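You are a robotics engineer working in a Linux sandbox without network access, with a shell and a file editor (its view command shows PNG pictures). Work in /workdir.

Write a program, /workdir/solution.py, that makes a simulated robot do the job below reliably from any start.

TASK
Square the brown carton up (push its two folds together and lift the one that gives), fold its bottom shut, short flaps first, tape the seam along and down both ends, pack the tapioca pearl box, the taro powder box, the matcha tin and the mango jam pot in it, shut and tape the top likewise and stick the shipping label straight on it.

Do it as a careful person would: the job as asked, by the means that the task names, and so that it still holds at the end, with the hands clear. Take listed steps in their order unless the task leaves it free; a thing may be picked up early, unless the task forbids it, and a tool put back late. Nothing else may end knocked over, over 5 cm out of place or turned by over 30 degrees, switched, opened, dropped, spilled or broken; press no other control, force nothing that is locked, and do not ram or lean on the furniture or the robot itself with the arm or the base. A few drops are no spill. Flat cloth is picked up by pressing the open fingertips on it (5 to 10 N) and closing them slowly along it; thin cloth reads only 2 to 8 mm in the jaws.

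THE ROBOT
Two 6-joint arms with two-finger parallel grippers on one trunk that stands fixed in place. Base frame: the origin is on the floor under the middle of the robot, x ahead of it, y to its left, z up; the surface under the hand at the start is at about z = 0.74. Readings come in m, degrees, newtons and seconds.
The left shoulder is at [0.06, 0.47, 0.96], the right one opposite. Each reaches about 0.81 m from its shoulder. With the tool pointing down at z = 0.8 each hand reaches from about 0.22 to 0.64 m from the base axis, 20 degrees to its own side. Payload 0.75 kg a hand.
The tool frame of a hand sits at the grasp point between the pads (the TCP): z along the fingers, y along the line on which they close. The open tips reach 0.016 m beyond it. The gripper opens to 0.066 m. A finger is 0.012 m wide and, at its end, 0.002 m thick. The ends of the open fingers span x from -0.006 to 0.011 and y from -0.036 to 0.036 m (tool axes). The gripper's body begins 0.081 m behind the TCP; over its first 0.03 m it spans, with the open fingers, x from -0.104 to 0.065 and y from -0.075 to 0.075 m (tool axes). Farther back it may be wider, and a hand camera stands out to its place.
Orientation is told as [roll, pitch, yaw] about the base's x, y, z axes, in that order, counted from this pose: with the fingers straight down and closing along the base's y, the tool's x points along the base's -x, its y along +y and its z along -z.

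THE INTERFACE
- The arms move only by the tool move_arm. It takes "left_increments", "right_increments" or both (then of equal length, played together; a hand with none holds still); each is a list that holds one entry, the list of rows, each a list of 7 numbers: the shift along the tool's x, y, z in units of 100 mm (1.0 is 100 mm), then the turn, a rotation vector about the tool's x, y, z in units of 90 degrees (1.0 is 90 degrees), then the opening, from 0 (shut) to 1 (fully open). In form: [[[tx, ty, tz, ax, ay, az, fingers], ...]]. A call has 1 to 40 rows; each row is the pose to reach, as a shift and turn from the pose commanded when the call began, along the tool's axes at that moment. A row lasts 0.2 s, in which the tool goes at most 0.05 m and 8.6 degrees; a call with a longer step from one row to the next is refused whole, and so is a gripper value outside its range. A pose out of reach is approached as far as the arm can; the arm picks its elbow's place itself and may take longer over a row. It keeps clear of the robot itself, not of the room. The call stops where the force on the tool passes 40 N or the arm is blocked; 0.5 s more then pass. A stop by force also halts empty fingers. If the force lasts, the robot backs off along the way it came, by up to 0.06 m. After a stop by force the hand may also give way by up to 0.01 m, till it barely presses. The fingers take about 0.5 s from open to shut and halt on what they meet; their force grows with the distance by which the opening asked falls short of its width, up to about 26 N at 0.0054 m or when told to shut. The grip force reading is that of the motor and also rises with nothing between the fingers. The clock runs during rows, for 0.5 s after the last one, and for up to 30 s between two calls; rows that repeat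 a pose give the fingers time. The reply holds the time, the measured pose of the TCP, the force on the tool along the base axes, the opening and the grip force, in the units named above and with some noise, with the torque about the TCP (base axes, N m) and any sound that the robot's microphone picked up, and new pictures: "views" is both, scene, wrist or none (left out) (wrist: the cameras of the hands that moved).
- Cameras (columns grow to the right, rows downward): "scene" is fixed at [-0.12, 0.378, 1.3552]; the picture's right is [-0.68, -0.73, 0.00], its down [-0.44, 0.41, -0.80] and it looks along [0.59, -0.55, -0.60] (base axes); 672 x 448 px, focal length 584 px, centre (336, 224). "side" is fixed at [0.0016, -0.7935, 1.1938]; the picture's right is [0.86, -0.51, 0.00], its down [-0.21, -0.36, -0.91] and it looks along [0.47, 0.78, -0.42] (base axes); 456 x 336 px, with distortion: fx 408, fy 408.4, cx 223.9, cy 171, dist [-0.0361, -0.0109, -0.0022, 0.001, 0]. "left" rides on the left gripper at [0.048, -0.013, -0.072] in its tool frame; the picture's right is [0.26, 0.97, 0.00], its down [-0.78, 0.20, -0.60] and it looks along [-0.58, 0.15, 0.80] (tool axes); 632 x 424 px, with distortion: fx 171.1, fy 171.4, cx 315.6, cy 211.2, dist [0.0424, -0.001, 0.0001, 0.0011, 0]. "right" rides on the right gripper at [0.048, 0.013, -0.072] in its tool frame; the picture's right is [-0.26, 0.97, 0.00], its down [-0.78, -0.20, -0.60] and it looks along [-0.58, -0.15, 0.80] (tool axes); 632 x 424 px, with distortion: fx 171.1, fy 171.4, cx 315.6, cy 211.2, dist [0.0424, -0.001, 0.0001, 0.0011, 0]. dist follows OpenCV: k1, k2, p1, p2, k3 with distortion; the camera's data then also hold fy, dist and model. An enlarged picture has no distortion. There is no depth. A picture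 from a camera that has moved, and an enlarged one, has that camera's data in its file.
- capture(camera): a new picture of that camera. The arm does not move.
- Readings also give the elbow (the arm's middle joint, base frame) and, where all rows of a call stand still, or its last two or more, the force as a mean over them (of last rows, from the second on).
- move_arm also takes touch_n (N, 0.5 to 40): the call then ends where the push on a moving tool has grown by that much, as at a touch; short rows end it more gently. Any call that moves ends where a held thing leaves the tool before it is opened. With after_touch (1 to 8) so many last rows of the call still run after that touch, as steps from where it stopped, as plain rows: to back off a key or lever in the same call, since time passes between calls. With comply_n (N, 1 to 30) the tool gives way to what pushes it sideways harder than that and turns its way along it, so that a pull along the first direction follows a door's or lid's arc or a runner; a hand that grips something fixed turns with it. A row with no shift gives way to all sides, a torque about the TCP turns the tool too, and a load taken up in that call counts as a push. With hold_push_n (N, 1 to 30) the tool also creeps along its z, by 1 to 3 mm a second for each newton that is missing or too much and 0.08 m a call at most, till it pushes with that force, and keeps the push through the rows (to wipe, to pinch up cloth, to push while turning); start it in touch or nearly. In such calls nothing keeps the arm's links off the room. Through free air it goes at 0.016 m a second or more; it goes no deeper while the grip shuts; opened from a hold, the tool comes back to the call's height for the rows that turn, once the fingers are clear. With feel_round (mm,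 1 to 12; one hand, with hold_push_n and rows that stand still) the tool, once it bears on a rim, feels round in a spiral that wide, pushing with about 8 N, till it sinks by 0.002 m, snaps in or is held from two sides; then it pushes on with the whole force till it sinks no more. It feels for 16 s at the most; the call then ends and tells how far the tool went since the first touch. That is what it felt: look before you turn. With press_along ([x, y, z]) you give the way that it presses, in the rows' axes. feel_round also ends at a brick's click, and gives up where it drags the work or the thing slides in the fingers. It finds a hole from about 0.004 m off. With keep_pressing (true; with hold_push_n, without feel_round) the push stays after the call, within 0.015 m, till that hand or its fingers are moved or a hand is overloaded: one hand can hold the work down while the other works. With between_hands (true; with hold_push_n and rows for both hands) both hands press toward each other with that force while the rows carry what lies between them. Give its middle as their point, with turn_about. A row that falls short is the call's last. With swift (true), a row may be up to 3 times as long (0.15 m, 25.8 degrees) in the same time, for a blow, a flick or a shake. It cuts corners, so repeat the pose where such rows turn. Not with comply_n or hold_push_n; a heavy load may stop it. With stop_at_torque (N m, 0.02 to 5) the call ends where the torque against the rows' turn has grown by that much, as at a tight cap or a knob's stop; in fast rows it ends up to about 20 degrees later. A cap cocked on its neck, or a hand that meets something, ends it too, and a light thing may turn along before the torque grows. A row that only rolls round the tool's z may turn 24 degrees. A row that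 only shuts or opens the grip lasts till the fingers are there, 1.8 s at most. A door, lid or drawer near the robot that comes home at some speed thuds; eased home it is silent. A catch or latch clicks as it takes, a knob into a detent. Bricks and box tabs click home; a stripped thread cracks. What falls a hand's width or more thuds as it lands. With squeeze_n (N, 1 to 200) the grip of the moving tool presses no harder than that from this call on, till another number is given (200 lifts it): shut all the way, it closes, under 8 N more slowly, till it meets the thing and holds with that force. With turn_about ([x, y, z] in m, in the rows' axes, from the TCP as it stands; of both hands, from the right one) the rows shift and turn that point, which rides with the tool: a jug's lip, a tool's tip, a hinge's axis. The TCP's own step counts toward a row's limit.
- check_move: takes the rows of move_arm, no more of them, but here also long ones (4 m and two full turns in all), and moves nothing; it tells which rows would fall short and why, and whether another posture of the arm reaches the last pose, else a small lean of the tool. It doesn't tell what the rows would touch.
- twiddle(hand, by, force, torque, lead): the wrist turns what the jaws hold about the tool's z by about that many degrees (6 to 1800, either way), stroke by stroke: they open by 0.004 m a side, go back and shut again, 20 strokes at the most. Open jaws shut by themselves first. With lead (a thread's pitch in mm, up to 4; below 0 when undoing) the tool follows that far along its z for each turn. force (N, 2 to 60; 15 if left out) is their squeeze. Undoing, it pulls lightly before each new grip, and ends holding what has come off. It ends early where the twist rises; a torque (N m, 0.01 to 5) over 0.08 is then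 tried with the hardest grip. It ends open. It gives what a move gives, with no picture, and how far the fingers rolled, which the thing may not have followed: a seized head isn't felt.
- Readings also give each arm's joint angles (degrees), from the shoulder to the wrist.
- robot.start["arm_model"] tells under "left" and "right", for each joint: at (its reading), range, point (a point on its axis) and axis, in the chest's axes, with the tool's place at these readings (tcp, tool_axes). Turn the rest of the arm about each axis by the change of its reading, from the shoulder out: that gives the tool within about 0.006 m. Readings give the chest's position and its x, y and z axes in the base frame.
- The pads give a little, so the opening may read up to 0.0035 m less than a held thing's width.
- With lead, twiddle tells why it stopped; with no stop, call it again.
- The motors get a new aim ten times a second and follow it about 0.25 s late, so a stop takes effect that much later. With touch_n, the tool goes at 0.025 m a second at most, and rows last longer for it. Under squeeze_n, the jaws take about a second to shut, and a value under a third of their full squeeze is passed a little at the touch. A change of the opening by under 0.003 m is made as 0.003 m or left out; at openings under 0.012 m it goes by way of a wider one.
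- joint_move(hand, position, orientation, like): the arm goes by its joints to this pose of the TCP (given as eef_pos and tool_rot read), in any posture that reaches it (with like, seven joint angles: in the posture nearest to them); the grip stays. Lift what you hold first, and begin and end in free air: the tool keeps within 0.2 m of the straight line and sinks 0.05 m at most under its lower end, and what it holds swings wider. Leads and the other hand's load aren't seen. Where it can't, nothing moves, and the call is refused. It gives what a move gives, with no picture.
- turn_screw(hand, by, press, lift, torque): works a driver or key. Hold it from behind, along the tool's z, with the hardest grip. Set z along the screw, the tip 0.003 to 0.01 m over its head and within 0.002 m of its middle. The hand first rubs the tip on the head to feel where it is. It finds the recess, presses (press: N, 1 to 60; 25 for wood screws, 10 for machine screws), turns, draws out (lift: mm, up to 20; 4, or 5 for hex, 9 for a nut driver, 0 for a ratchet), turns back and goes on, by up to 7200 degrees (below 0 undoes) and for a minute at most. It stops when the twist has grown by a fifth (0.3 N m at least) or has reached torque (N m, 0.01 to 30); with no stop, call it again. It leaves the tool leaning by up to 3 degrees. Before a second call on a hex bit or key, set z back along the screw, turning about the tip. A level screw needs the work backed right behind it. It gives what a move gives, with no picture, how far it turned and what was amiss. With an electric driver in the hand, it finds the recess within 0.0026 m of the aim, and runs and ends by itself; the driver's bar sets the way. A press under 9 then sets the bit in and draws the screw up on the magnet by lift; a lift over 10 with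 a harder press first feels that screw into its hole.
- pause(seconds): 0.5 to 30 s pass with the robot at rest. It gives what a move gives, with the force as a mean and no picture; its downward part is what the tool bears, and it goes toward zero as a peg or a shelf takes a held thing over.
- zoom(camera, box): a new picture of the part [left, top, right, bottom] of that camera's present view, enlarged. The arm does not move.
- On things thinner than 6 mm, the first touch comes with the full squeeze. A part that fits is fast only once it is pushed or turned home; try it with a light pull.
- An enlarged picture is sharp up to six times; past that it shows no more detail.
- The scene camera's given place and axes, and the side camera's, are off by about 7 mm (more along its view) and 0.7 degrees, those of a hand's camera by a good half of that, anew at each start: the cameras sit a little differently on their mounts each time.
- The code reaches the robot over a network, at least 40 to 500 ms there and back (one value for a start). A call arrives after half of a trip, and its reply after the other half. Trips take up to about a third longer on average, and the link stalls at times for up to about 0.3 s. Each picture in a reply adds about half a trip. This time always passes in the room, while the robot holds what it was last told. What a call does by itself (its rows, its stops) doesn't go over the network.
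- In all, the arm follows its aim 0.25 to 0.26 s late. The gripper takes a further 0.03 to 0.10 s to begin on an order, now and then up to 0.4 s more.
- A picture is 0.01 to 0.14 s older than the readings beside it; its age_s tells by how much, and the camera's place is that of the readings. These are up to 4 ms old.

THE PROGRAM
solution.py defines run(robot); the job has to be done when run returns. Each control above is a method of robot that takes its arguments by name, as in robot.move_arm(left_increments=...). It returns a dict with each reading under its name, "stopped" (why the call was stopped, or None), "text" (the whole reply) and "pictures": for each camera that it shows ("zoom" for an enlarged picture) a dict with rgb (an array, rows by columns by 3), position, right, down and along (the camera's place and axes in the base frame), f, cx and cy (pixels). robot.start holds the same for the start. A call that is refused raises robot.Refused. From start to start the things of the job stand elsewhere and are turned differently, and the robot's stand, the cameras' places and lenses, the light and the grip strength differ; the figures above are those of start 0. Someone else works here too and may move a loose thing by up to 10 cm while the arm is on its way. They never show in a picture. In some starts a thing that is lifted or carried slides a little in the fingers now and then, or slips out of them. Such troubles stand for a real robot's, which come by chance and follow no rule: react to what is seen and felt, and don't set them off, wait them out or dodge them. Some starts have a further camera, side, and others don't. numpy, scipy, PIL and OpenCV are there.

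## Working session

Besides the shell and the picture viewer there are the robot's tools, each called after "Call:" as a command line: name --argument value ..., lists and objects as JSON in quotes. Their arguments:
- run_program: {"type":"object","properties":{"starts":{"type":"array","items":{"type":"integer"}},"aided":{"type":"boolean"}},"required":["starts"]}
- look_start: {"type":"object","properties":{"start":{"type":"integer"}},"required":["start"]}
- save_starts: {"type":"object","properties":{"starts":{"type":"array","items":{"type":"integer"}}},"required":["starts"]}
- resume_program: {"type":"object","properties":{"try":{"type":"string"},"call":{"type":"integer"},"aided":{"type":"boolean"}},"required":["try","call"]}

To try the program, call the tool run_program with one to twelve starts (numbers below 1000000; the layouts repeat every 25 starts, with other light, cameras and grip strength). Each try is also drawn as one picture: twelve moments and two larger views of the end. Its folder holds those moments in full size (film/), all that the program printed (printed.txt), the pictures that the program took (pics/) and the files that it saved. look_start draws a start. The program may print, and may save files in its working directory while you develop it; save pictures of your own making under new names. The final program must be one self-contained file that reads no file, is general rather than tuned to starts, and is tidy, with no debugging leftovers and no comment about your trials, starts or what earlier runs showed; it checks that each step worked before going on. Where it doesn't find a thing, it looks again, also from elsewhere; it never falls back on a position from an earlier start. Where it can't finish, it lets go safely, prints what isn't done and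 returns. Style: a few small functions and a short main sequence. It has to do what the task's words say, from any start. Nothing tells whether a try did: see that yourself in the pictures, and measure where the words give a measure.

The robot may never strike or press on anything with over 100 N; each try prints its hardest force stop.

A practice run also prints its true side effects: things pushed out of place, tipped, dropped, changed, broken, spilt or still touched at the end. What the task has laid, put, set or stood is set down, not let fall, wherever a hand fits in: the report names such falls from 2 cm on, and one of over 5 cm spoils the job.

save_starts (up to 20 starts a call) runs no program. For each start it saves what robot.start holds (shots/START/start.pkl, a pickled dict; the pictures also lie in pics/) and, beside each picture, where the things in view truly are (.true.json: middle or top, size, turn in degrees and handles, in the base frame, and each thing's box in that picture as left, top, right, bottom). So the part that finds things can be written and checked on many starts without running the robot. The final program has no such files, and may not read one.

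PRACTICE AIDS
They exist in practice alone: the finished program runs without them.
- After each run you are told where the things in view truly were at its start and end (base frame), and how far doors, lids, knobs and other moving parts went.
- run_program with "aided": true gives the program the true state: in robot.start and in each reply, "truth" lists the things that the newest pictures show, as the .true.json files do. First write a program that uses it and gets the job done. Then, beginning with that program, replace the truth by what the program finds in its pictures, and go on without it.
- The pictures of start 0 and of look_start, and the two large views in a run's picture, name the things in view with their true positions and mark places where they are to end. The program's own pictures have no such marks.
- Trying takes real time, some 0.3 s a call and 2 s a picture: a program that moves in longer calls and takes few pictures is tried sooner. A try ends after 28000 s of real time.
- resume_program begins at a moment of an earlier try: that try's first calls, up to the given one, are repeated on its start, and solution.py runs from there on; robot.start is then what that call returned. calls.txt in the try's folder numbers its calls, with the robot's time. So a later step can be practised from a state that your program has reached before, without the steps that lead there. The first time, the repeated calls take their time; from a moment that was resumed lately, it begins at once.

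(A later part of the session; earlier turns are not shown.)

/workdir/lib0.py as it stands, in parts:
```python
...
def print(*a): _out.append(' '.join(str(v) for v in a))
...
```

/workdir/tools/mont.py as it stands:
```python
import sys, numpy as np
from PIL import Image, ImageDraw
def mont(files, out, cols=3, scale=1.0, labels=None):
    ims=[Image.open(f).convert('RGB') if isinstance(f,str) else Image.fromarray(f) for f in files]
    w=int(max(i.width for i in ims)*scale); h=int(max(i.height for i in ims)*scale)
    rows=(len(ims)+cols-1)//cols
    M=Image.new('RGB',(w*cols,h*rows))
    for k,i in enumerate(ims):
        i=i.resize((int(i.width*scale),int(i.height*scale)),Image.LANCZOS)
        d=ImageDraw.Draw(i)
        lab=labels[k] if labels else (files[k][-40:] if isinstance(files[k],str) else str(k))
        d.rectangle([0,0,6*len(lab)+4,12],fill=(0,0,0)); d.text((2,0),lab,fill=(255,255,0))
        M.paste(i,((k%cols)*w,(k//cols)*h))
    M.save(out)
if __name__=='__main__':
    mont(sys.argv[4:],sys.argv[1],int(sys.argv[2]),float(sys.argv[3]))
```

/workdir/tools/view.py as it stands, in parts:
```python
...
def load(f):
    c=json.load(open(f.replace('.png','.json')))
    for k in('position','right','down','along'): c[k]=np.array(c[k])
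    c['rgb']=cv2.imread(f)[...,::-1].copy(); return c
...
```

```bash
cd /workdir && cat src/f_goods.py src/g_tape.py src/h_label.py src/z_dev.py
```

```text
# ---------------------------------------------------------------- the goods

GOODS = {'tapioca pearl box': (0.095, 0.052, 0.04), 'taro powder box': (0.085, 0.05, 0.036),
         'matcha tin': (0.054, 0.054, 0.041), 'mango jam pot': (0.054, 0.054, 0.041)}
BITE = 0.007                            # from the top of a thing down to the grasp point
PACKING = 15, 180                       # the lean and roll with which a hand fits into the carton


def hold(name, place, spin, lean, roll):
    """The pose of a hand that holds one of the goods across its width."""
    return place.at(0, 0, GOODS[name][2] - BITE), place.axes @ tool(spin, lean, roll)


def solid(name, place):
    size = vec(*GOODS[name])
    if size[0] > size[1]:
        return [box(place.at(0, 0, size[2] / 2), place.axes, size)]
    return [box(place.at(0, 0, size[2] / 2), turn(Z, a), size * (0.92, 0.4, 1)) for a in range(0, 180, 45)]


def ease(rig, arm, name, pos, rot):
    """How well an arm can come down to this pose; below 0 it can't."""
    room = Room(FIXTURES[1:] + [b for key, boxes in rig.things.items() if key != name for b in boxes], NOTHING)
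    postures = [posture(arm.side, pos + up * Z, rot) for up in (0, 0.07)]
    joints = min(map(margin, postures))
    if joints < 8:
        return -1
    return min((joints - 8) / 20, room.clearance(balls(arm.side, postures[0], OPEN)) / 0.015, 1)


def grips(name, styles):
    length, width, _ = GOODS[name]
    return [(spin, *style) for spin in range(0, 360, 180 if length > width else 20) for style in styles]


def best_grip(rig, arm, name, place, styles):
    return max((ease(rig, arm, name, *hold(name, place, *grip)), grip) for grip in grips(name, styles))


def plan_carry(rig, name, place, spots):
    """The best arm, grip and spot for bringing a thing to one of the spots, which are (merit, place)."""
    styles = [(lean, roll) for lean in (0, 15, 30, 45) for roll in (0, 180)]
    takes = sorted(((ease(rig, arm, name, *hold(name, place, *grip)) - 0.002 * grip[1], k, grip)
                    for k, arm in enumerate((rig.left, rig.right)) for grip in grips(name, styles)), reverse=True)
    best, plan = 0, None
    for take, k, grip in takes[:30]:
        arm = (rig.left, rig.right)[k]
        for merit, spot in spots:
            if min(take, merit) > best + 0.01:
                value = min(take, merit, ease(rig, arm, name, *hold(name, spot, *grip)))
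                if value > best:
                    best, plan = value, (arm, grip, spot)
    return plan


def pick(rig, arm, name, place, grip):
    pos, rot = hold(name, place, *grip)
    rig.travel(arm, pos + 0.07 * Z, rot, 1)
    rig.go(arm, pos, step=0.012)
    rig.go(arm, grip=0)
    length, width, height = GOODS[name]
    if abs(arm.width - width) > 0.006:
        raise Failed(f'the {name} is not in the fingers')
    del rig.things[name]
    arm.load = [(*rot.T @ (place.at(end * (length - width) / 2, 0, height / 2) - pos), 0.033) for end in (-1, 1)]
    arm.weight = 1.3, np.zeros(3)
    rig.go(arm, pos + 0.07 * Z)


def put(rig, arm, pos, rot, way=(0.07 * Z,), grip=1):
    """Come down by way of these offsets, let go and go back."""
    rig.travel(arm, pos + way[0], rot)
    rig.move({arm: [(pos + offset, rot, None) for offset in (*way[1:], 0.015 * Z)]}, step=0.012)
    arm.load, arm.weight = [], (0, np.zeros(3))
    rig.go(arm, pos, step=0.005)
    rig.go(arm, grip=grip)
    rig.move({arm: [(pos + offset, rot, None) for offset in way[::-1]]}, step=0.02)


def stow(rig, name, carton, end, side):
    """The hand is nearly as wide as the carton: it swings its fingers aside and threads in end by end."""
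    _, width, height = GOODS[name]
    swing = turn(X, 15 * side)
    pos = vec(end * 0.055, side * 0.012, 2 * CARD) + swing @ vec(0, side * width / 2, height - BITE)
    way = [carton.axes @ vec(0, side * out, up) for out, up in
           ((0.002, 0.21), (0.002, 0.08), (-0.009, 0.068), (-0.009, 0.04), (0, 0.03))]
    put(rig, rig.right, carton.at(*pos), carton.axes @ swing @ tool(90 - 90 * end, *PACKING), way, 1)


# ---------------------------------------------------------------- the tape gun

ROLLER = vec(0.233, -0.032, 0)          # from the middle of the handle: x along it, z along the roll's axis
GUN = [(0.122, 0.026, 0, 0.06), (0.185, -0.015, 0, 0.035), (0.222, -0.025, 0, 0.033),
       (-0.045, 0, 0, 0.022), (0, 0, 0, 0.022)]
GUN_HEIGHT = 0.029
GUN_GRASP = vec(0.046, 0, 0.001), tool(0, 42, 180)
END = LENGTH / 2 + CARD + 0.012         # the roller's middle when it touches an end wall


def gun_boxes(place):
    return [box(place.at(0, 0, 0), place.axes, (0.125, 0.02, 0.032)),
            *(box(place.at(0.122, 0.026, 0), place.axes @ turn(Z, a), (0.098, 0.042, 0.058)) for a in range(0, 180, 45)),
            box(place.at(0.2, -0.018, 0), place.axes, (0.095, 0.06, 0.058))]


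def carry_gun(arm, grasp):
    """grasp: the hand's pose in the gun's frame."""
    def in_hand(point):
        return grasp[1].T @ (point - grasp[0])

    arm.load = [(*in_hand(ball[:3]), ball[3]) for ball in GUN]
    arm.weight, arm.point = (3.0, in_hand(vec(0.11, 0.01, 0))), in_hand(ROLLER)


def take_gun(rig, place):
    arm, pos, rot = rig.right, place.at(*GUN_GRASP[0]), place.axes @ GUN_GRASP[1]
    rig.travel(arm, pos + 0.09 * Z, rot, 0.8)
    rig.go(arm, pos, step=0.012)
    rig.go(arm, grip=0)
    if abs(arm.width - 0.02) > 0.005:
        raise Failed('the tape gun is not in the fingers')
    del rig.things['gun']
    carry_gun(arm, GUN_GRASP)
    rig.go(arm, pos + 0.09 * Z, step=0.012)


def put_gun_back(rig, place):
    arm, pos, rot = rig.right, place.at(*GUN_GRASP[0]), place.axes @ GUN_GRASP[1]
    rig.travel(arm, pos + 0.11 * Z, rot)
    rig.go(arm, pos + 0.03 * Z, step=0.012)
    arm.load, arm.weight, arm.point = [], (0, 0 * Z), TIP * Z
    rig.go(arm, pos, step=0.008)
    rig.go(arm, grip=0.8)
    rig.go(arm, pos + 0.1 * Z)
    rig.things['gun'] = gun_boxes(place)


def gun_pose(top, grasp, along, height, slope):
    """The roller is at this point of the seam; at slope 90 the handle stands straight over it."""
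    axes = top.axes @ turn(Y, slope) @ turn(X, 90)
    return top.at(along, 0, height) + axes @ (grasp[0] - ROLLER), axes @ grasp[1], None


def hold_aside(rig, top):
    """The left hand leaves the seam and bears on the carton next to it."""
    left, rot = rig.left, tool(-30, 65)
    left.push = 0 * Z
    rig.move({left: [(left.aim[0] + 0.03 * Z, None, None), (left.aim[0] + top.axes @ vec(0, 0.1, 0.03), None, None)]})
    rig.move({left: [top.pose(vec(0, 0.064, 0.02), turn(Z, -35) @ rot), top.pose(vec(0, 0.064, 0), turn(Z, -35) @ rot)]},
             step=0.015)
    left.push = -18 * Z
    rig.go(left)


def tape_seam(rig, top, grasp):
    """From the far wall over the top and down the near wall. Tape that unrolls is heard."""
    arm = rig.right

    def roll(points, push, step=0.008):
        arm.push = top.axes @ push
        reply = rig.move({arm: [gun_pose(top, grasp, *point) for point in points]}, step=step)
        return rig.heard(reply, 'rip')

    rig.travel(arm, *gun_pose(top, grasp, END + 0.025, 0.05, 100))
    roll([(END + 0.025, -0.03, 120), (END + 0.012, -0.044, 135)], 0 * X, 0.025)
    for force in range(3, 10):
        if roll([(END - 0.002, -0.046 + force / 1000, 135)], -force * X, 0.004):
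            break
    else:
        raise Failed('the tape does not stick')
    counts = [roll([(END - 0.002, -0.002, 135)], Z - (force + 1) * X)]
    roll([(END - 0.001, 0.01, 130), (END - 0.008, 0.018, 125), (END - 0.018, 0.017, 120)], Z - 2 * X)
    roll([(END - 0.02, 0.012, 120)], -2 * X - 6 * Z)
    counts.append(roll([(0.07, 0.012, 100), (0.01, 0.012, 85)], -1.5 * X - 6 * Z))
    hold_aside(rig, top)
    counts.append(roll([(-0.06, 0.012, 65), (-0.105, 0.012, 45), (-0.125, 0.012, 35)], -0.5 * X - 5 * Z))
    roll([(-0.142, 0.008, 30)], -Z)
    roll([(-0.142, -0.006, 30), (-0.13, -0.006, 30)], 0 * X)
    counts.append(roll([(0.008 - END, -0.007, 30)], 5 * X) + roll([(0.008 - END, -0.037, 30)], 5 * X - Z))
    roll([(-END - 0.025, -0.037, 40)], 0 * X)
    roll([(-END - 0.04, 0.05, 45), (-END - 0.04, 0.13, 45)], 0 * X, 0.015)
    return counts


# ---------------------------------------------------------------- the label

LABEL = 0.114, 0.076
LABEL_HEIGHT = 0.075
LABEL_PLACE = vec(-0.02, 0.041, 0)     # on the left long flap, beside the seam
LABEL_END = vec(0.009 - LABEL[0] / 2, 0, 0)


def take_label(rig, label):
    """Pinch the end that stands out over the feeder and draw the label off."""
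    arm, rot = rig.left, tool(0, 72, 90)
    rig.travel(arm, *label.pose(LABEL_END + vec(-0.045, 0, 0.015), rot, 0.45))
    rig.move({arm: [label.pose(LABEL_END + 0.002 * Z, rot)]}, step=0.008)
    rig.go(arm, grip=0)
    rig.move({arm: [label.pose(LABEL_END + vec(-back, 0, up), rot) for back, up in
                    ((0.02, 0.012), (0.07, 0.04), (0.1, 0.13))]}, step=0.012)
    arm.load = [(0, y, z, 0.045) for y, z in ((0, 0.04), (0.03, 0.085), (-0.03, 0.085))]


def lay_label(rig, top):
    """The far end, which droops, lands first. The right hand holds the label down while the left lets go."""
    left, right, rot = rig.left, rig.right, tool(0, 66, 90)

    def pinch(*offset, grip=None):
        return top.pose(LABEL_PLACE + LABEL_END + offset, rot, grip)

    def press(along, across, height, grip=0):
        return top.pose(LABEL_PLACE + vec(along, across, height), tool(90, 20), grip)

    rig.travel(left, *pinch(0.02, 0, 0.1))
    rig.move({left: [pinch(0.022, 0, 0.065), pinch(0.009, 0, 0.045), pinch(0.002, 0, 0.022), pinch(0, 0, 0.005)]},
             step=0.006)
    left.load = []
    rig.travel(right, *press(0.02, 0, 0.05))
    rig.move({right: [press(0.02, 0, 0.001)]}, step=0.008)
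    right.push = -7 * Z
    rig.go(right)
    rig.move({left: [pinch(0, 0, 0.008, grip=0.15)]})
    rig.move({left: [pinch(-0.03, 0, 0.01), pinch(-0.06, 0, 0.06)]}, step=0.006)
    rig.travel(left, vec(0.3, 0.2, 1.0), tool(-60, 20))
    dabs = [press(along, across, height, 0.85) for across in (0.02, -0.02) for along in (0.021, 0.007, -0.007, -0.021)
            for height in (0.025, 0, -0.001, 0, 0.025)]
    rig.move({right: [press(0.02, 0, 0.025)] + dabs}, step=0.012)
    right.push = 0 * Z
    rig.go(right, right.aim[0] + 0.1 * Z)


# ---- DEV
import pickle, traceback, os
np.set_printoptions(precision=4, suppress=True, linewidth=200)
LOG=[]; _out=[]; TRUTH={}; STATES={}
def log(*a): _out.append(' '.join(str(v) for v in a))
_call=Rig.call
def _note(r):
    for t in r.get('truth') or []: TRUTH[t['name'].replace('brown carton ','')]=t
def _devcall(self,name,**k):
    r=_call(self,name,**k); _note(r); self.n=getattr(self,'n',0)+1
    LOG.append(dict(n=self.n,name=name,args=k,reply={a:b for a,b in r.items() if a!='pictures'},arms={a.side:dict(a.__dict__) for a in(self.left,self.right)},things=dict(self.things)))
    if r.get('stopped'): log(f'[{self.n}] STOP',r['stopped'][:150])
    for l in r['text'].split('\n'):
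        if ':' not in l or any(w in l for w in('sound','heard','short','held','left the')):
            if name not in('zoom','capture') and l!=r.get('stopped'): log(f'[{self.n}] TEXT',l[:200])
    return r
Rig.call=_devcall
def show(rig,tag,*arms):
    for a in arms:
        p,R=a.pose()
        log(f'[{rig.n}] {tag} {a.side[0]}',np.round(p,3),'err',np.round((p-a.aim[0])*1e3).astype(int),np.round(np.degrees(rotvec(R@a.aim[1].T)),1),'F',a.force,'w',a.width,'q',np.round(a.q).astype(int))
def angles(tag="",keys=None):
    log('   ',tag,' '.join(''.join(w[0] for w in k.split())+f"={t['now']:.1f}" for k,t in sorted(TRUTH.items()) if 'now' in t and abs(t['now'])>1.6 and k not in('left wall','back wall')),'| C',TRUTH['brown carton']['centre'],TRUTH['brown carton']['yaw'],TRUTH['brown carton']['tilt'])
def snap(rig,cam='scene'): return rig.call('capture',camera=cam)
def resume(rig,run,n):
    L=[e for e in pickle.load(open(f'/workdir/runs/{run}/log.pkl','rb')) if e['n']<=n]
    for a in(rig.left,rig.right): a.__dict__.update(L[-1]['arms'][a.side])
    rig.things=L[-1].get('things',{})
    for e in L: _note(e['reply'])
    LOG.extend(L); rig.n=n
CAL={9:dict(right=[-0.5,0.2,0.2,1.7,-0.3,-0.8],left=[0.9,0.6,-0.5,-3,0.2,3]),3:dict(right=[0,0,.7,.7,-1.5,-4.3],left=[.6,.9,-.6,-3.1,.9,.2])}
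def usecal(rig,s):
    for a in(rig.left,rig.right): a.offset=np.array(CAL[s][a.side],float); a.restart()
def run(robot):
    rig=Rig(robot); rig.n=0; _note(robot.start)
    try: main(rig)
    except Exception: log(traceback.format_exc())
    finally:
        pickle.dump(LOG,open('log.pkl','wb')); open('out.txt','w').write('\n'.join(_out)+'\n')
def zoomat(rig,cam,P,half,pic=None):
    pic=pic or snap(rig,cam)['pictures'][cam]
    H,W=pic['rgb'].shape[:2]; u,v=project(pic,P); hv=half*H/W
    l=np.clip(u-half,0,W-2*half); t=np.clip(v-hv,0,H-2*hv)
    rig.call('zoom',camera=cam,box=[int(x) for x in(l,t,l+2*half,t+2*hv)]); return pic
def carton():
    c=vec(*TRUTH['brown carton']['centre']); c[2]=TABLE
    u=level(TRUTH['brown carton']['yaw']); return c,u,np.cross(Z,u)
tip=lambda p,Rm:p-Rm[:,2]*TIP
def low(Rm,w=.034): return Rm[:,1]*(-np.sign(Rm[2,1]))*w
def frame(z,y):
    z=unit(z); y=unit(y-z*(y@z)); return np.column_stack([np.cross(y,z),y,z])
def trace(side,poses):
    out=[poses[0]]
    for a,b in zip(poses,poses[1:]): out+=[p[0] for p in between([a[:2]],[b[:2]],.03)]
    return np.array([posture(side,*p[:2]) for p in out])
def score(side,poses,verbose=True):
    t=trace(side,poses); m=min(margin(q) for q in t)
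    if verbose: log('plan',side,round(m),'min',t.min(0).round(),'max',t.max(0).round(),'step',np.abs(np.diff(t,axis=0)).max(initial=0).round())
    return m
def truebox(t):
    return box(t['centre'],turn(Z,t['yaw']),t['size'])
def goods(rig):
    for k in('tapioca pearl box','taro powder box','matcha tin','mango jam pot','label feeder'):
        if k in TRUTH: rig.things[k]=[truebox(TRUTH[k])]
    rig.things['board']=[box((.85,-.1,.9),np.eye(3),(.3,.6,.4))]
def standing():
    t=TRUTH; c=(vec(*t['brown carton']['centre'])+vec(*t['back wall']['centre']))/2; c[2]=TABLE
    u=level(t['brown carton']['yaw']); return c,u
def flap(name):
    t=TRUTH[name]; c,u=standing(); h=vec(*t['pivot']); e=unit(vec(*t['axis'][:2],0)); n=np.cross(e,Z)
    if (c-h)@n<0: n=-n
    return h,n,t['now']
def must(r):
    if r['stopped'] or 'short by' in r['text']: raise Failed('stop')
    return r
def clear(side,poses,boxes,load=(),fingers=True):
    """least clearance (mm) of the ball model to each named box"""
    out={}
    for name,bx in boxes.items():
        room=Room([bx],np.array([[9,9,9,0.]])); m=9
        for p in poses:
            w=(p[2] if len(p)>2 and p[2] is not None else 0)*OPEN
            B=balls(side,posture(side,p[0],p[1]),w,load)
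            if not fingers: B=np.delete(B,range(7,13),0)
            m=min(m,room.clearance(B))
        out[name]=int(m*1000)
    return out
def truerim(rig,H):
    snap(rig); c,u=standing(); rim=Place(c+H*Z,wrap(heading(u),180))
    w=max((vec(*TRUTH[k]['centre']) for k in('brown carton','back wall')),key=lambda p:p[1]); rim.centre[:2]=(w-.08675*rim.axes@Y)[:2]
    rig.things['carton']=[box(c+(H+FLAP)/2*Z,rim.axes,(.26,.18,H+FLAP))]; return rim
def true_flat(rig):
    snap(rig); t=TRUTH['brown carton']; return Place((*t['centre'][:2],TABLE),t['yaw']+90)
def cartonpose():
    t=TRUTH; f,b,l,r=(vec(*t[k]['centre']) for k in('brown carton','back wall','left wall','right wall'))
    y=unit(f-b); x=unit(l-r); x=unit(x-y*(x@y)); return (f+b)/2,np.column_stack([x,y,np.cross(x,y)])
def trueplace(name): t=TRUTH[name]; return Place((*t['centre'][:2],TABLE),t['yaw'])
def truegun(rig):
    snap(rig,'right'); t=TRUTH['red tape gun']; return Place(t['handles'][0],t['yaw'])
def truegrasp(rig):
    snap(rig,'right'); t=TRUTH['red tape gun']; p,Rm=rig.right.pose(); G=Rm@GUN_GRASP[1].T
    h=vec(*t['handles'][0]); d=G.T@(vec(*t['centre'])-h); k=np.degrees(np.arctan2(-d[2],d[0])); j=np.degrees(np.arctan2(d[1],d[0]))-10.6
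    G=G@turn(Y,k)@turn(Z,j); log('grasp sag %.1f twist %.1f'%(k,j),G.T@(p-h)); return G.T@(p-h),G.T@Rm
def rollerat(rig,top,tag):
    snap(rig,'right'); t=TRUTH['red tape gun']; p,Rm=rig.right.pose(); G=Rm@(turn(Y,-12)@GUN_GRASP[1]).T
    h=vec(*t['handles'][0]); d=G.T@(vec(*t['centre'])-h); k=np.degrees(np.arctan2(-d[2],d[0])); j=np.degrees(np.arctan2(d[1],d[0]))-10.6
    G=G@turn(Y,k)@turn(Z,j); r=h+G@ROLLER; u=top.axes.T@G[:,0]
    log('  ',tag,'roller',np.round(top.axes.T@(r-top.centre)*1e3),'sag %.0f twist %.0f beta %.0f'%(k,j,np.degrees(np.arctan2(-u[2],u[0]))),'w',np.round(top.axes.T@G[:,2],2),'F',np.round(top.axes.T@rig.right.force,1))
```

```bash
cd /workdir; ls tools exp; cat tools/calib1.py tools/calib2.py tools/dev.py tools/mk.sh tools/last.sh tools/film.sh
```

```text
exp:
e1.py
e10.py
e11.py
e12.py
e13.py
e14.py
e15.py
e16.py
e17.py
e18.py
e19.py
e2.py
e20.py
e21.py
e22.py
e23.py
e24.py
e25.py
e26.py
e27.py
e28.py
e29.py
e3.py
e30.py
e31.py
e32.py
e33.py
e34.py
e35.py
e4.py
e5.py
e6.py
e7.py
e8.py
e9.py
fliplib.py
gunlib.py

tools:
calib1.py
calib2.py
dev.py
dry.py
film.sh
hist.py
last.sh
mk.sh
mont.py
sag.py
tab.py
view.py
import sys,glob,pickle; sys.path.insert(0,'/workdir/tools')
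from view import *
from mont import mont
from scipy.optimize import least_squares
from scipy.ndimage import map_coordinates, gaussian_filter
def moved(cam,x):
    c=dict(cam); R=Rot.from_rotvec(x[3:6]).as_matrix()
    c['position']=cam['position']+x[:3]
    for k in('right','down','along'): c[k]=R@cam[k]
    return c
def edges(c):
    # base frame for yaw -90; (p0,p1,outward)
    E=[]
    for s in(1,-1):
        E+=[((s*.1365,-.056,.752),(s*.1365,-.285,.752),(s,0,0)),((s*.1365,.114,.742),(s*.1365,-.04,.742),(s,0,0))]
    E+=[((-.045,.121,.745),(.045,.121,.745),(0,1,0)),((-.045,-.291,.75),(.045,-.291,.75),(0,-1,0))]
    for s in(1,-1): E+=[((s*.055,.118,.745),(s*.13,.118,.745),(0,1,0)),((s*.055,-.288,.752),(s*.13,-.288,.752),(0,-1,0))]
    P=[];N=[]
    for a,b,n in E:
        a,b=A(*a),A(*b); k=int(np.linalg.norm(b-a)/.004)
        P+=[a+(b-a)*t+A(c[0],c[1],0) for t in np.linspace(0,1,k)]; N+=[n]*k
    return np.array(P),np.array(N,float)
def fit(cam,c):
    rgb=gaussian_filter(cam['rgb'].astype(float),(.6,.6,0)); S=rgb.sum(2)+20
    ch=(rgb[...,0]-rgb[...,1])/S
    P,N=edges(c); T=np.cross(N,Z); x=np.zeros(6); H,W=ch.shape
    for rad in(25,12,6,3,3):
        cm=moved(cam,x); uv=project(cm,P); t=project(cm,P+T*1e-3)-uv; n=np.c_[t[:,1],-t[:,0]]; n/=np.linalg.norm(n,axis=1)[:,None]
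        n*=np.sign(((project(cm,P+N*1e-3)-uv)*n).sum(1))[:,None]
        o=np.arange(-rad-3,rad+3.01,.25); Q=uv[:,None]+n[:,None]*o[None,:,None]
        s=map_coordinates(ch,[Q[...,1],Q[...,0]],order=1); br=map_coordinates(S,[Q[...,1],Q[...,0]],order=1)
        g=s[:,:-8]-s[:,8:]; g[(br[:,8:]<170)|(br[:,:-8]<170)]=0; k=g[:,8:-8].argmax(1)+8; i=np.arange(len(P))
        ok=(g[i,k]>.04)&(uv[:,0]>5)&(uv[:,0]<W-5)&(uv[:,1]>5)&(uv[:,1]<H-5)&((P-cm['position'])@cm['along']>.05)
        w=np.clip(g-g[i,k][:,None]*.5,0,None)*(abs(np.arange(g.shape[1])[None]-k[:,None])<8)+1e-12; tgt=uv+n*((w*o[None,4:-4]).sum(1)/w.sum(1))[:,None]
        f=lambda x:np.r_[((project(moved(cam,x),P[ok])-tgt[ok])*n[ok]).sum(1),x[:3]/.03,x[3:]/.1]
        r=least_squares(f,x,loss='cauchy',f_scale=rad/5); x=r.x
    sd=np.sqrt(np.diag(np.linalg.inv(r.jac.T@r.jac)))
    im=cam['rgb'].copy()
    for p,o_ in zip(project(moved(cam,x),P),ok):
        if abs(p).max()<2000: cv2.circle(im,(int(p[0]),int(p[1])),1,(0,255,0) if o_ else (255,0,0),-1)
    fit.m=(P[ok],tgt[ok],n[ok],{k:v for k,v in cam.items() if k!='rgb'})
    return x,sd,np.median(abs(r.fun[:-6])),im
if __name__=='__main__':
  out={}
  for d,c in(('006_start9',(.39,-.105)),('006_start3',(.44,-.105))):
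    L=[e for e in pickle.load(open(f'runs/{d}/log.pkl','rb'))]
    caps=[(L[i-1],e) for i,e in enumerate(L) if e['name']=='capture']
    fs=[f for f in sorted(glob.glob(f'runs/{d}/pics/*.png')) if '000_' not in f]; ims=[]; out[d]=[]
    for f,(pe,e) in zip(fs,caps):
        h=e['args']['camera']; cam=load(f); x,sd,res,im=fit(cam,c); ims.append(im)
        r=pe['reply']; p=np.array(r[h+'_eef_pos']); R=from_rpy(r[h+'_tool_rot'])
        dp=x[:3]+Rot.from_rotvec(x[3:]).apply(p-cam['position'])-(p-cam['position'])
        print(h[0],np.round(q6(r[h+'_joint angles'])).astype(int),'dTCP',np.round(dp*1e3).astype(int),'drot',np.round(np.degrees(x[3:]),1),'tool',np.round(np.degrees(R.T@x[3:]),1),'sd %.1f %.1f res %.2f'%(sd[:3].max()*1e3,np.degrees(sd[3:].max()),res))
        out[d].append(dict(m=fit.m,h=h,q=q6(r[h+'_joint angles']),x=x,sd=sd,res=res,cam=cam['position'],p=p,R=R,cmd=pe['cmd'][h]))
    mont(ims,f'tmp/{d}.png',5,.6)
  pickle.dump(out,open('tmp/calib.pkl','wb'))
import sys,glob,pickle; sys.path.insert(0,'/workdir/tools')
from view import *
from scipy.optimize import least_squares
D=pickle.load(open('tmp/calib.pkl','rb'))
def grav(h,q):
    J,p,R=chain(h,q); e=J[2][0]; w=J[3][0]
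    M=[(0.8,SH[h]*.3+e*.7,1),(0.32,e*.65+w*.35,2),(0.41,e*.17+w*.83,3),(.12,w+R[:,2]*.04,4),(.75,w+R[:,2]*.11-R[:,0]*.02,5)]
    return np.array([sum(np.cross(c-J[j][0],-9.8*m*Z)@J[j][1] for m,c,k in M if k>=j) for j in range(6)])
def camera(o,x,mode):
    h,q=o['h'],o['q']; tau=o['tau']
    dq=x[:6].copy()
    if 'f' in mode: dq[1]+=x[12]*tau[1]; dq[2]+=x[13]*tau[2]; dq[3]+=x[14]*tau[3]; dq[4]+=x[15]*tau[4]
    if 'b' in mode: dq[3]+=x[16]*np.tanh(tau[3]/.1); dq[4]+=x[17]*np.tanh(tau[4]/.1); dq[5]+=x[18]*np.tanh(tau[5]/.03)
    _,p0,Ra=chain(h,q); _,p1,Rb=chain(h,q+dq)
    cam=dict(o['m'][3]); M=Rb@Rot.from_rotvec(np.radians(x[9:12])).as_matrix()@Ra.T
    cam['position']=p1+Rb@(Ra.T@(cam['position']-p0)+x[6:9]*1e-3)
    if 's' in mode: cam['position']=cam['position']+x[19:22]*1e-3
    for k in('right','down','along'): cam[k]=M@cam[k]
    return cam
for d in D:
  for h in('right','left'):
    O=[o for o in D[d] if o['h']==h]
    for o in O: o['tau']=grav(h,o['q'])
    for mode in('','f','fb','fbs'):
        def f(x):
            return np.concatenate([((project(camera(o,x,mode),o['m'][0][::3])-o['m'][1][::3])*o['m'][2][::3]).sum(1) for o in O]+[x/np.r_[[3]*6,[3]*3,[.4]*3,[1]*7,[5]*3]])
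        r=least_squares(f,np.zeros(22),loss='cauchy',f_scale=1,diff_step=None,x_scale=1)
        print(d,h,mode,'med %.2f'%np.median(abs(r.fun)),np.round(r.x,1))
import sys,glob,pickle,json
src=''.join(open(f).read() for f in sorted(glob.glob('/workdir/src/[a-y]_*.py')))
exec(compile(src,'src','exec'))
np.set_printoptions(precision=3, suppress=True, linewidth=200)
def getlog(run): return pickle.load(open(f'/workdir/runs/{run}/log.pkl','rb'))
def loadpic(f):
    c=json.load(open(f.replace('.png','.json')))
    for k in('position','right','down','along'): c[k]=np.array(c[k])
    c['rgb']=cv2.imread(f)[...,::-1].copy(); return c
#!/bin/bash
cd /workdir; cat src/[a-y]_*.py src/z_dev.py "$@" > solution.py; python3 -m py_compile solution.py
#!/bin/bash
# prints out.txt of the last run and makes a montage of its pictures (pattern in $3)
cd /workdir; d=$(ls -dt runs/*/ | head -1); echo $d; cat $d/out.txt
f=$(ls $d/pics/*.png | grep -v '/000_' | grep -E "${3:-.}"); [ -n "$f" ] && python3 tools/mont.py tmp/m1.png ${1:-3} ${2:-0.9} $f
#!/bin/bash
cd /workdir; d=$(ls -dt runs/*/ | head -1); echo $d; cut -c1-200 $d/out.txt 2>/dev/null
python3 tools/mont.py tmp/m1.png 4 ${1:-.5} $d/film/*.png
```

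View /workdir/start0/pics/000_scene.png

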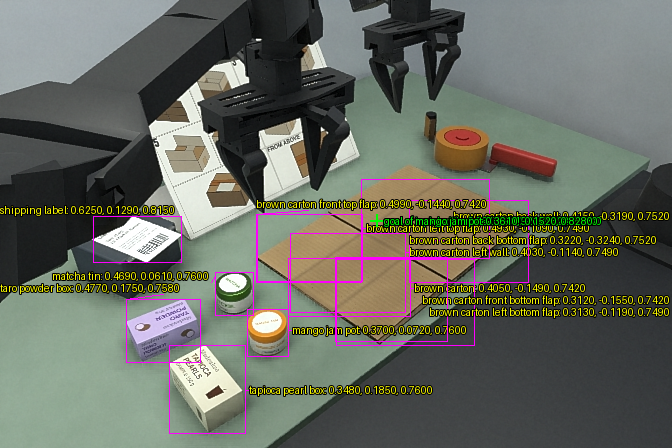

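```bash
cd /workdir && ls shots/9 shots/9/pics; python3 tools/mont.py tmp/m1.png 2 1 shots/9/pics/000_left.png shots/9/pics/000_right.png shots/21/pics/000_left.png shots/21/pics/000_right.png; cat shots/9/pics/000_left.json; python3 - <<'E'
import pickle
L=pickle.load(open('tmp/layouts.pkl','rb'))
print(L[0].keys())
for k in ('brown carton','tapioca pearl box','taro powder box','matcha tin','mango jam pot','label feeder','shipping label'):
    print(L[0].get(k))
E
```

```text
shots/9:
pics
start.pkl

shots/9/pics:
000_left.json
000_left.png
000_left.true.json
000_right.json
000_right.png
000_right.true.json
000_scene.json
000_scene.png
000_scene.true.json
000_side.json
000_side.png
000_side.true.json
{"position": [0.3045, 0.2109, 1.1176], "right": [-0.2534, 0.9672, 0.0153], "down": [0.7823, 0.1956, 0.5914], "along": [0.5691, 0.1619, -0.8062], "f": 171.1, "cx": 315.6, "cy": 211.2, "fy": 171.4, "dist": [0.0424, -0.001, 0.0001, 0.0011, 0], "model": "radial", "age_s": 0.05}dict_keys(['brown carton', 'tapioca pearl box', 'brown carton inside', 'taro powder box', 'matcha tin', 'mango jam pot', 'shipping label', 'brown carton left wall', 'brown carton front bottom flap', 'brown carton left bottom flap', 'brown carton back wall', 'brown carton back bottom flap', 'brown carton left top flap', 'brown carton front top flap', 'brown carton right wall', 'brown carton right bottom flap', 'brown carton back top flap'])
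{'name': 'brown carton', 'centre': [0.405, -0.149, 0.742], 'size': [0.24, 0.101, 0.004], 'yaw': -87.0, 'tilt': 0, 'foot_top_z': [0.74, 0.743], 'box': [141, 114, 247, 165]}
{'name': 'tapioca pearl box', 'centre': [0.348, 0.185, 0.76], 'size': [0.095, 0.052, 0.04], 'yaw': 176.0, 'tilt': 0, 'foot_top_z': [0.74, 0.78], 'box': [325, 136, 366, 188]}
{'name': 'taro powder box', 'centre': [0.477, 0.175, 0.758], 'size': [0.085, 0.05, 0.036], 'yaw': 81.0, 'tilt': 0, 'foot_top_z': [0.74, 0.776], 'box': [305, 192, 343, 223]}
{'name': 'matcha tin', 'centre': [0.469, 0.061, 0.76], 'size': [0.054, 0.054, 0.041], 'yaw': -174.0, 'tilt': 0, 'foot_top_z': [0.74, 0.781], 'box': [269, 185, 292, 210]}
{'name': 'mango jam pot', 'centre': [0.37, 0.072, 0.76], 'size': [0.054, 0.054, 0.041], 'yaw': -117.0, 'tilt': 0, 'foot_top_z': [0.74, 0.781], 'box': [279, 146, 304, 177]}
None
{'name': 'shipping label', 'centre': [0.625, 0.129, 0.815], 'size': [0.076, 0.114, 0.0], 'yaw': -71.0, 'tilt': 0, 'foot_top_z': [0.814, 0.816], 'box': [278, 242, 310, 271]}
```

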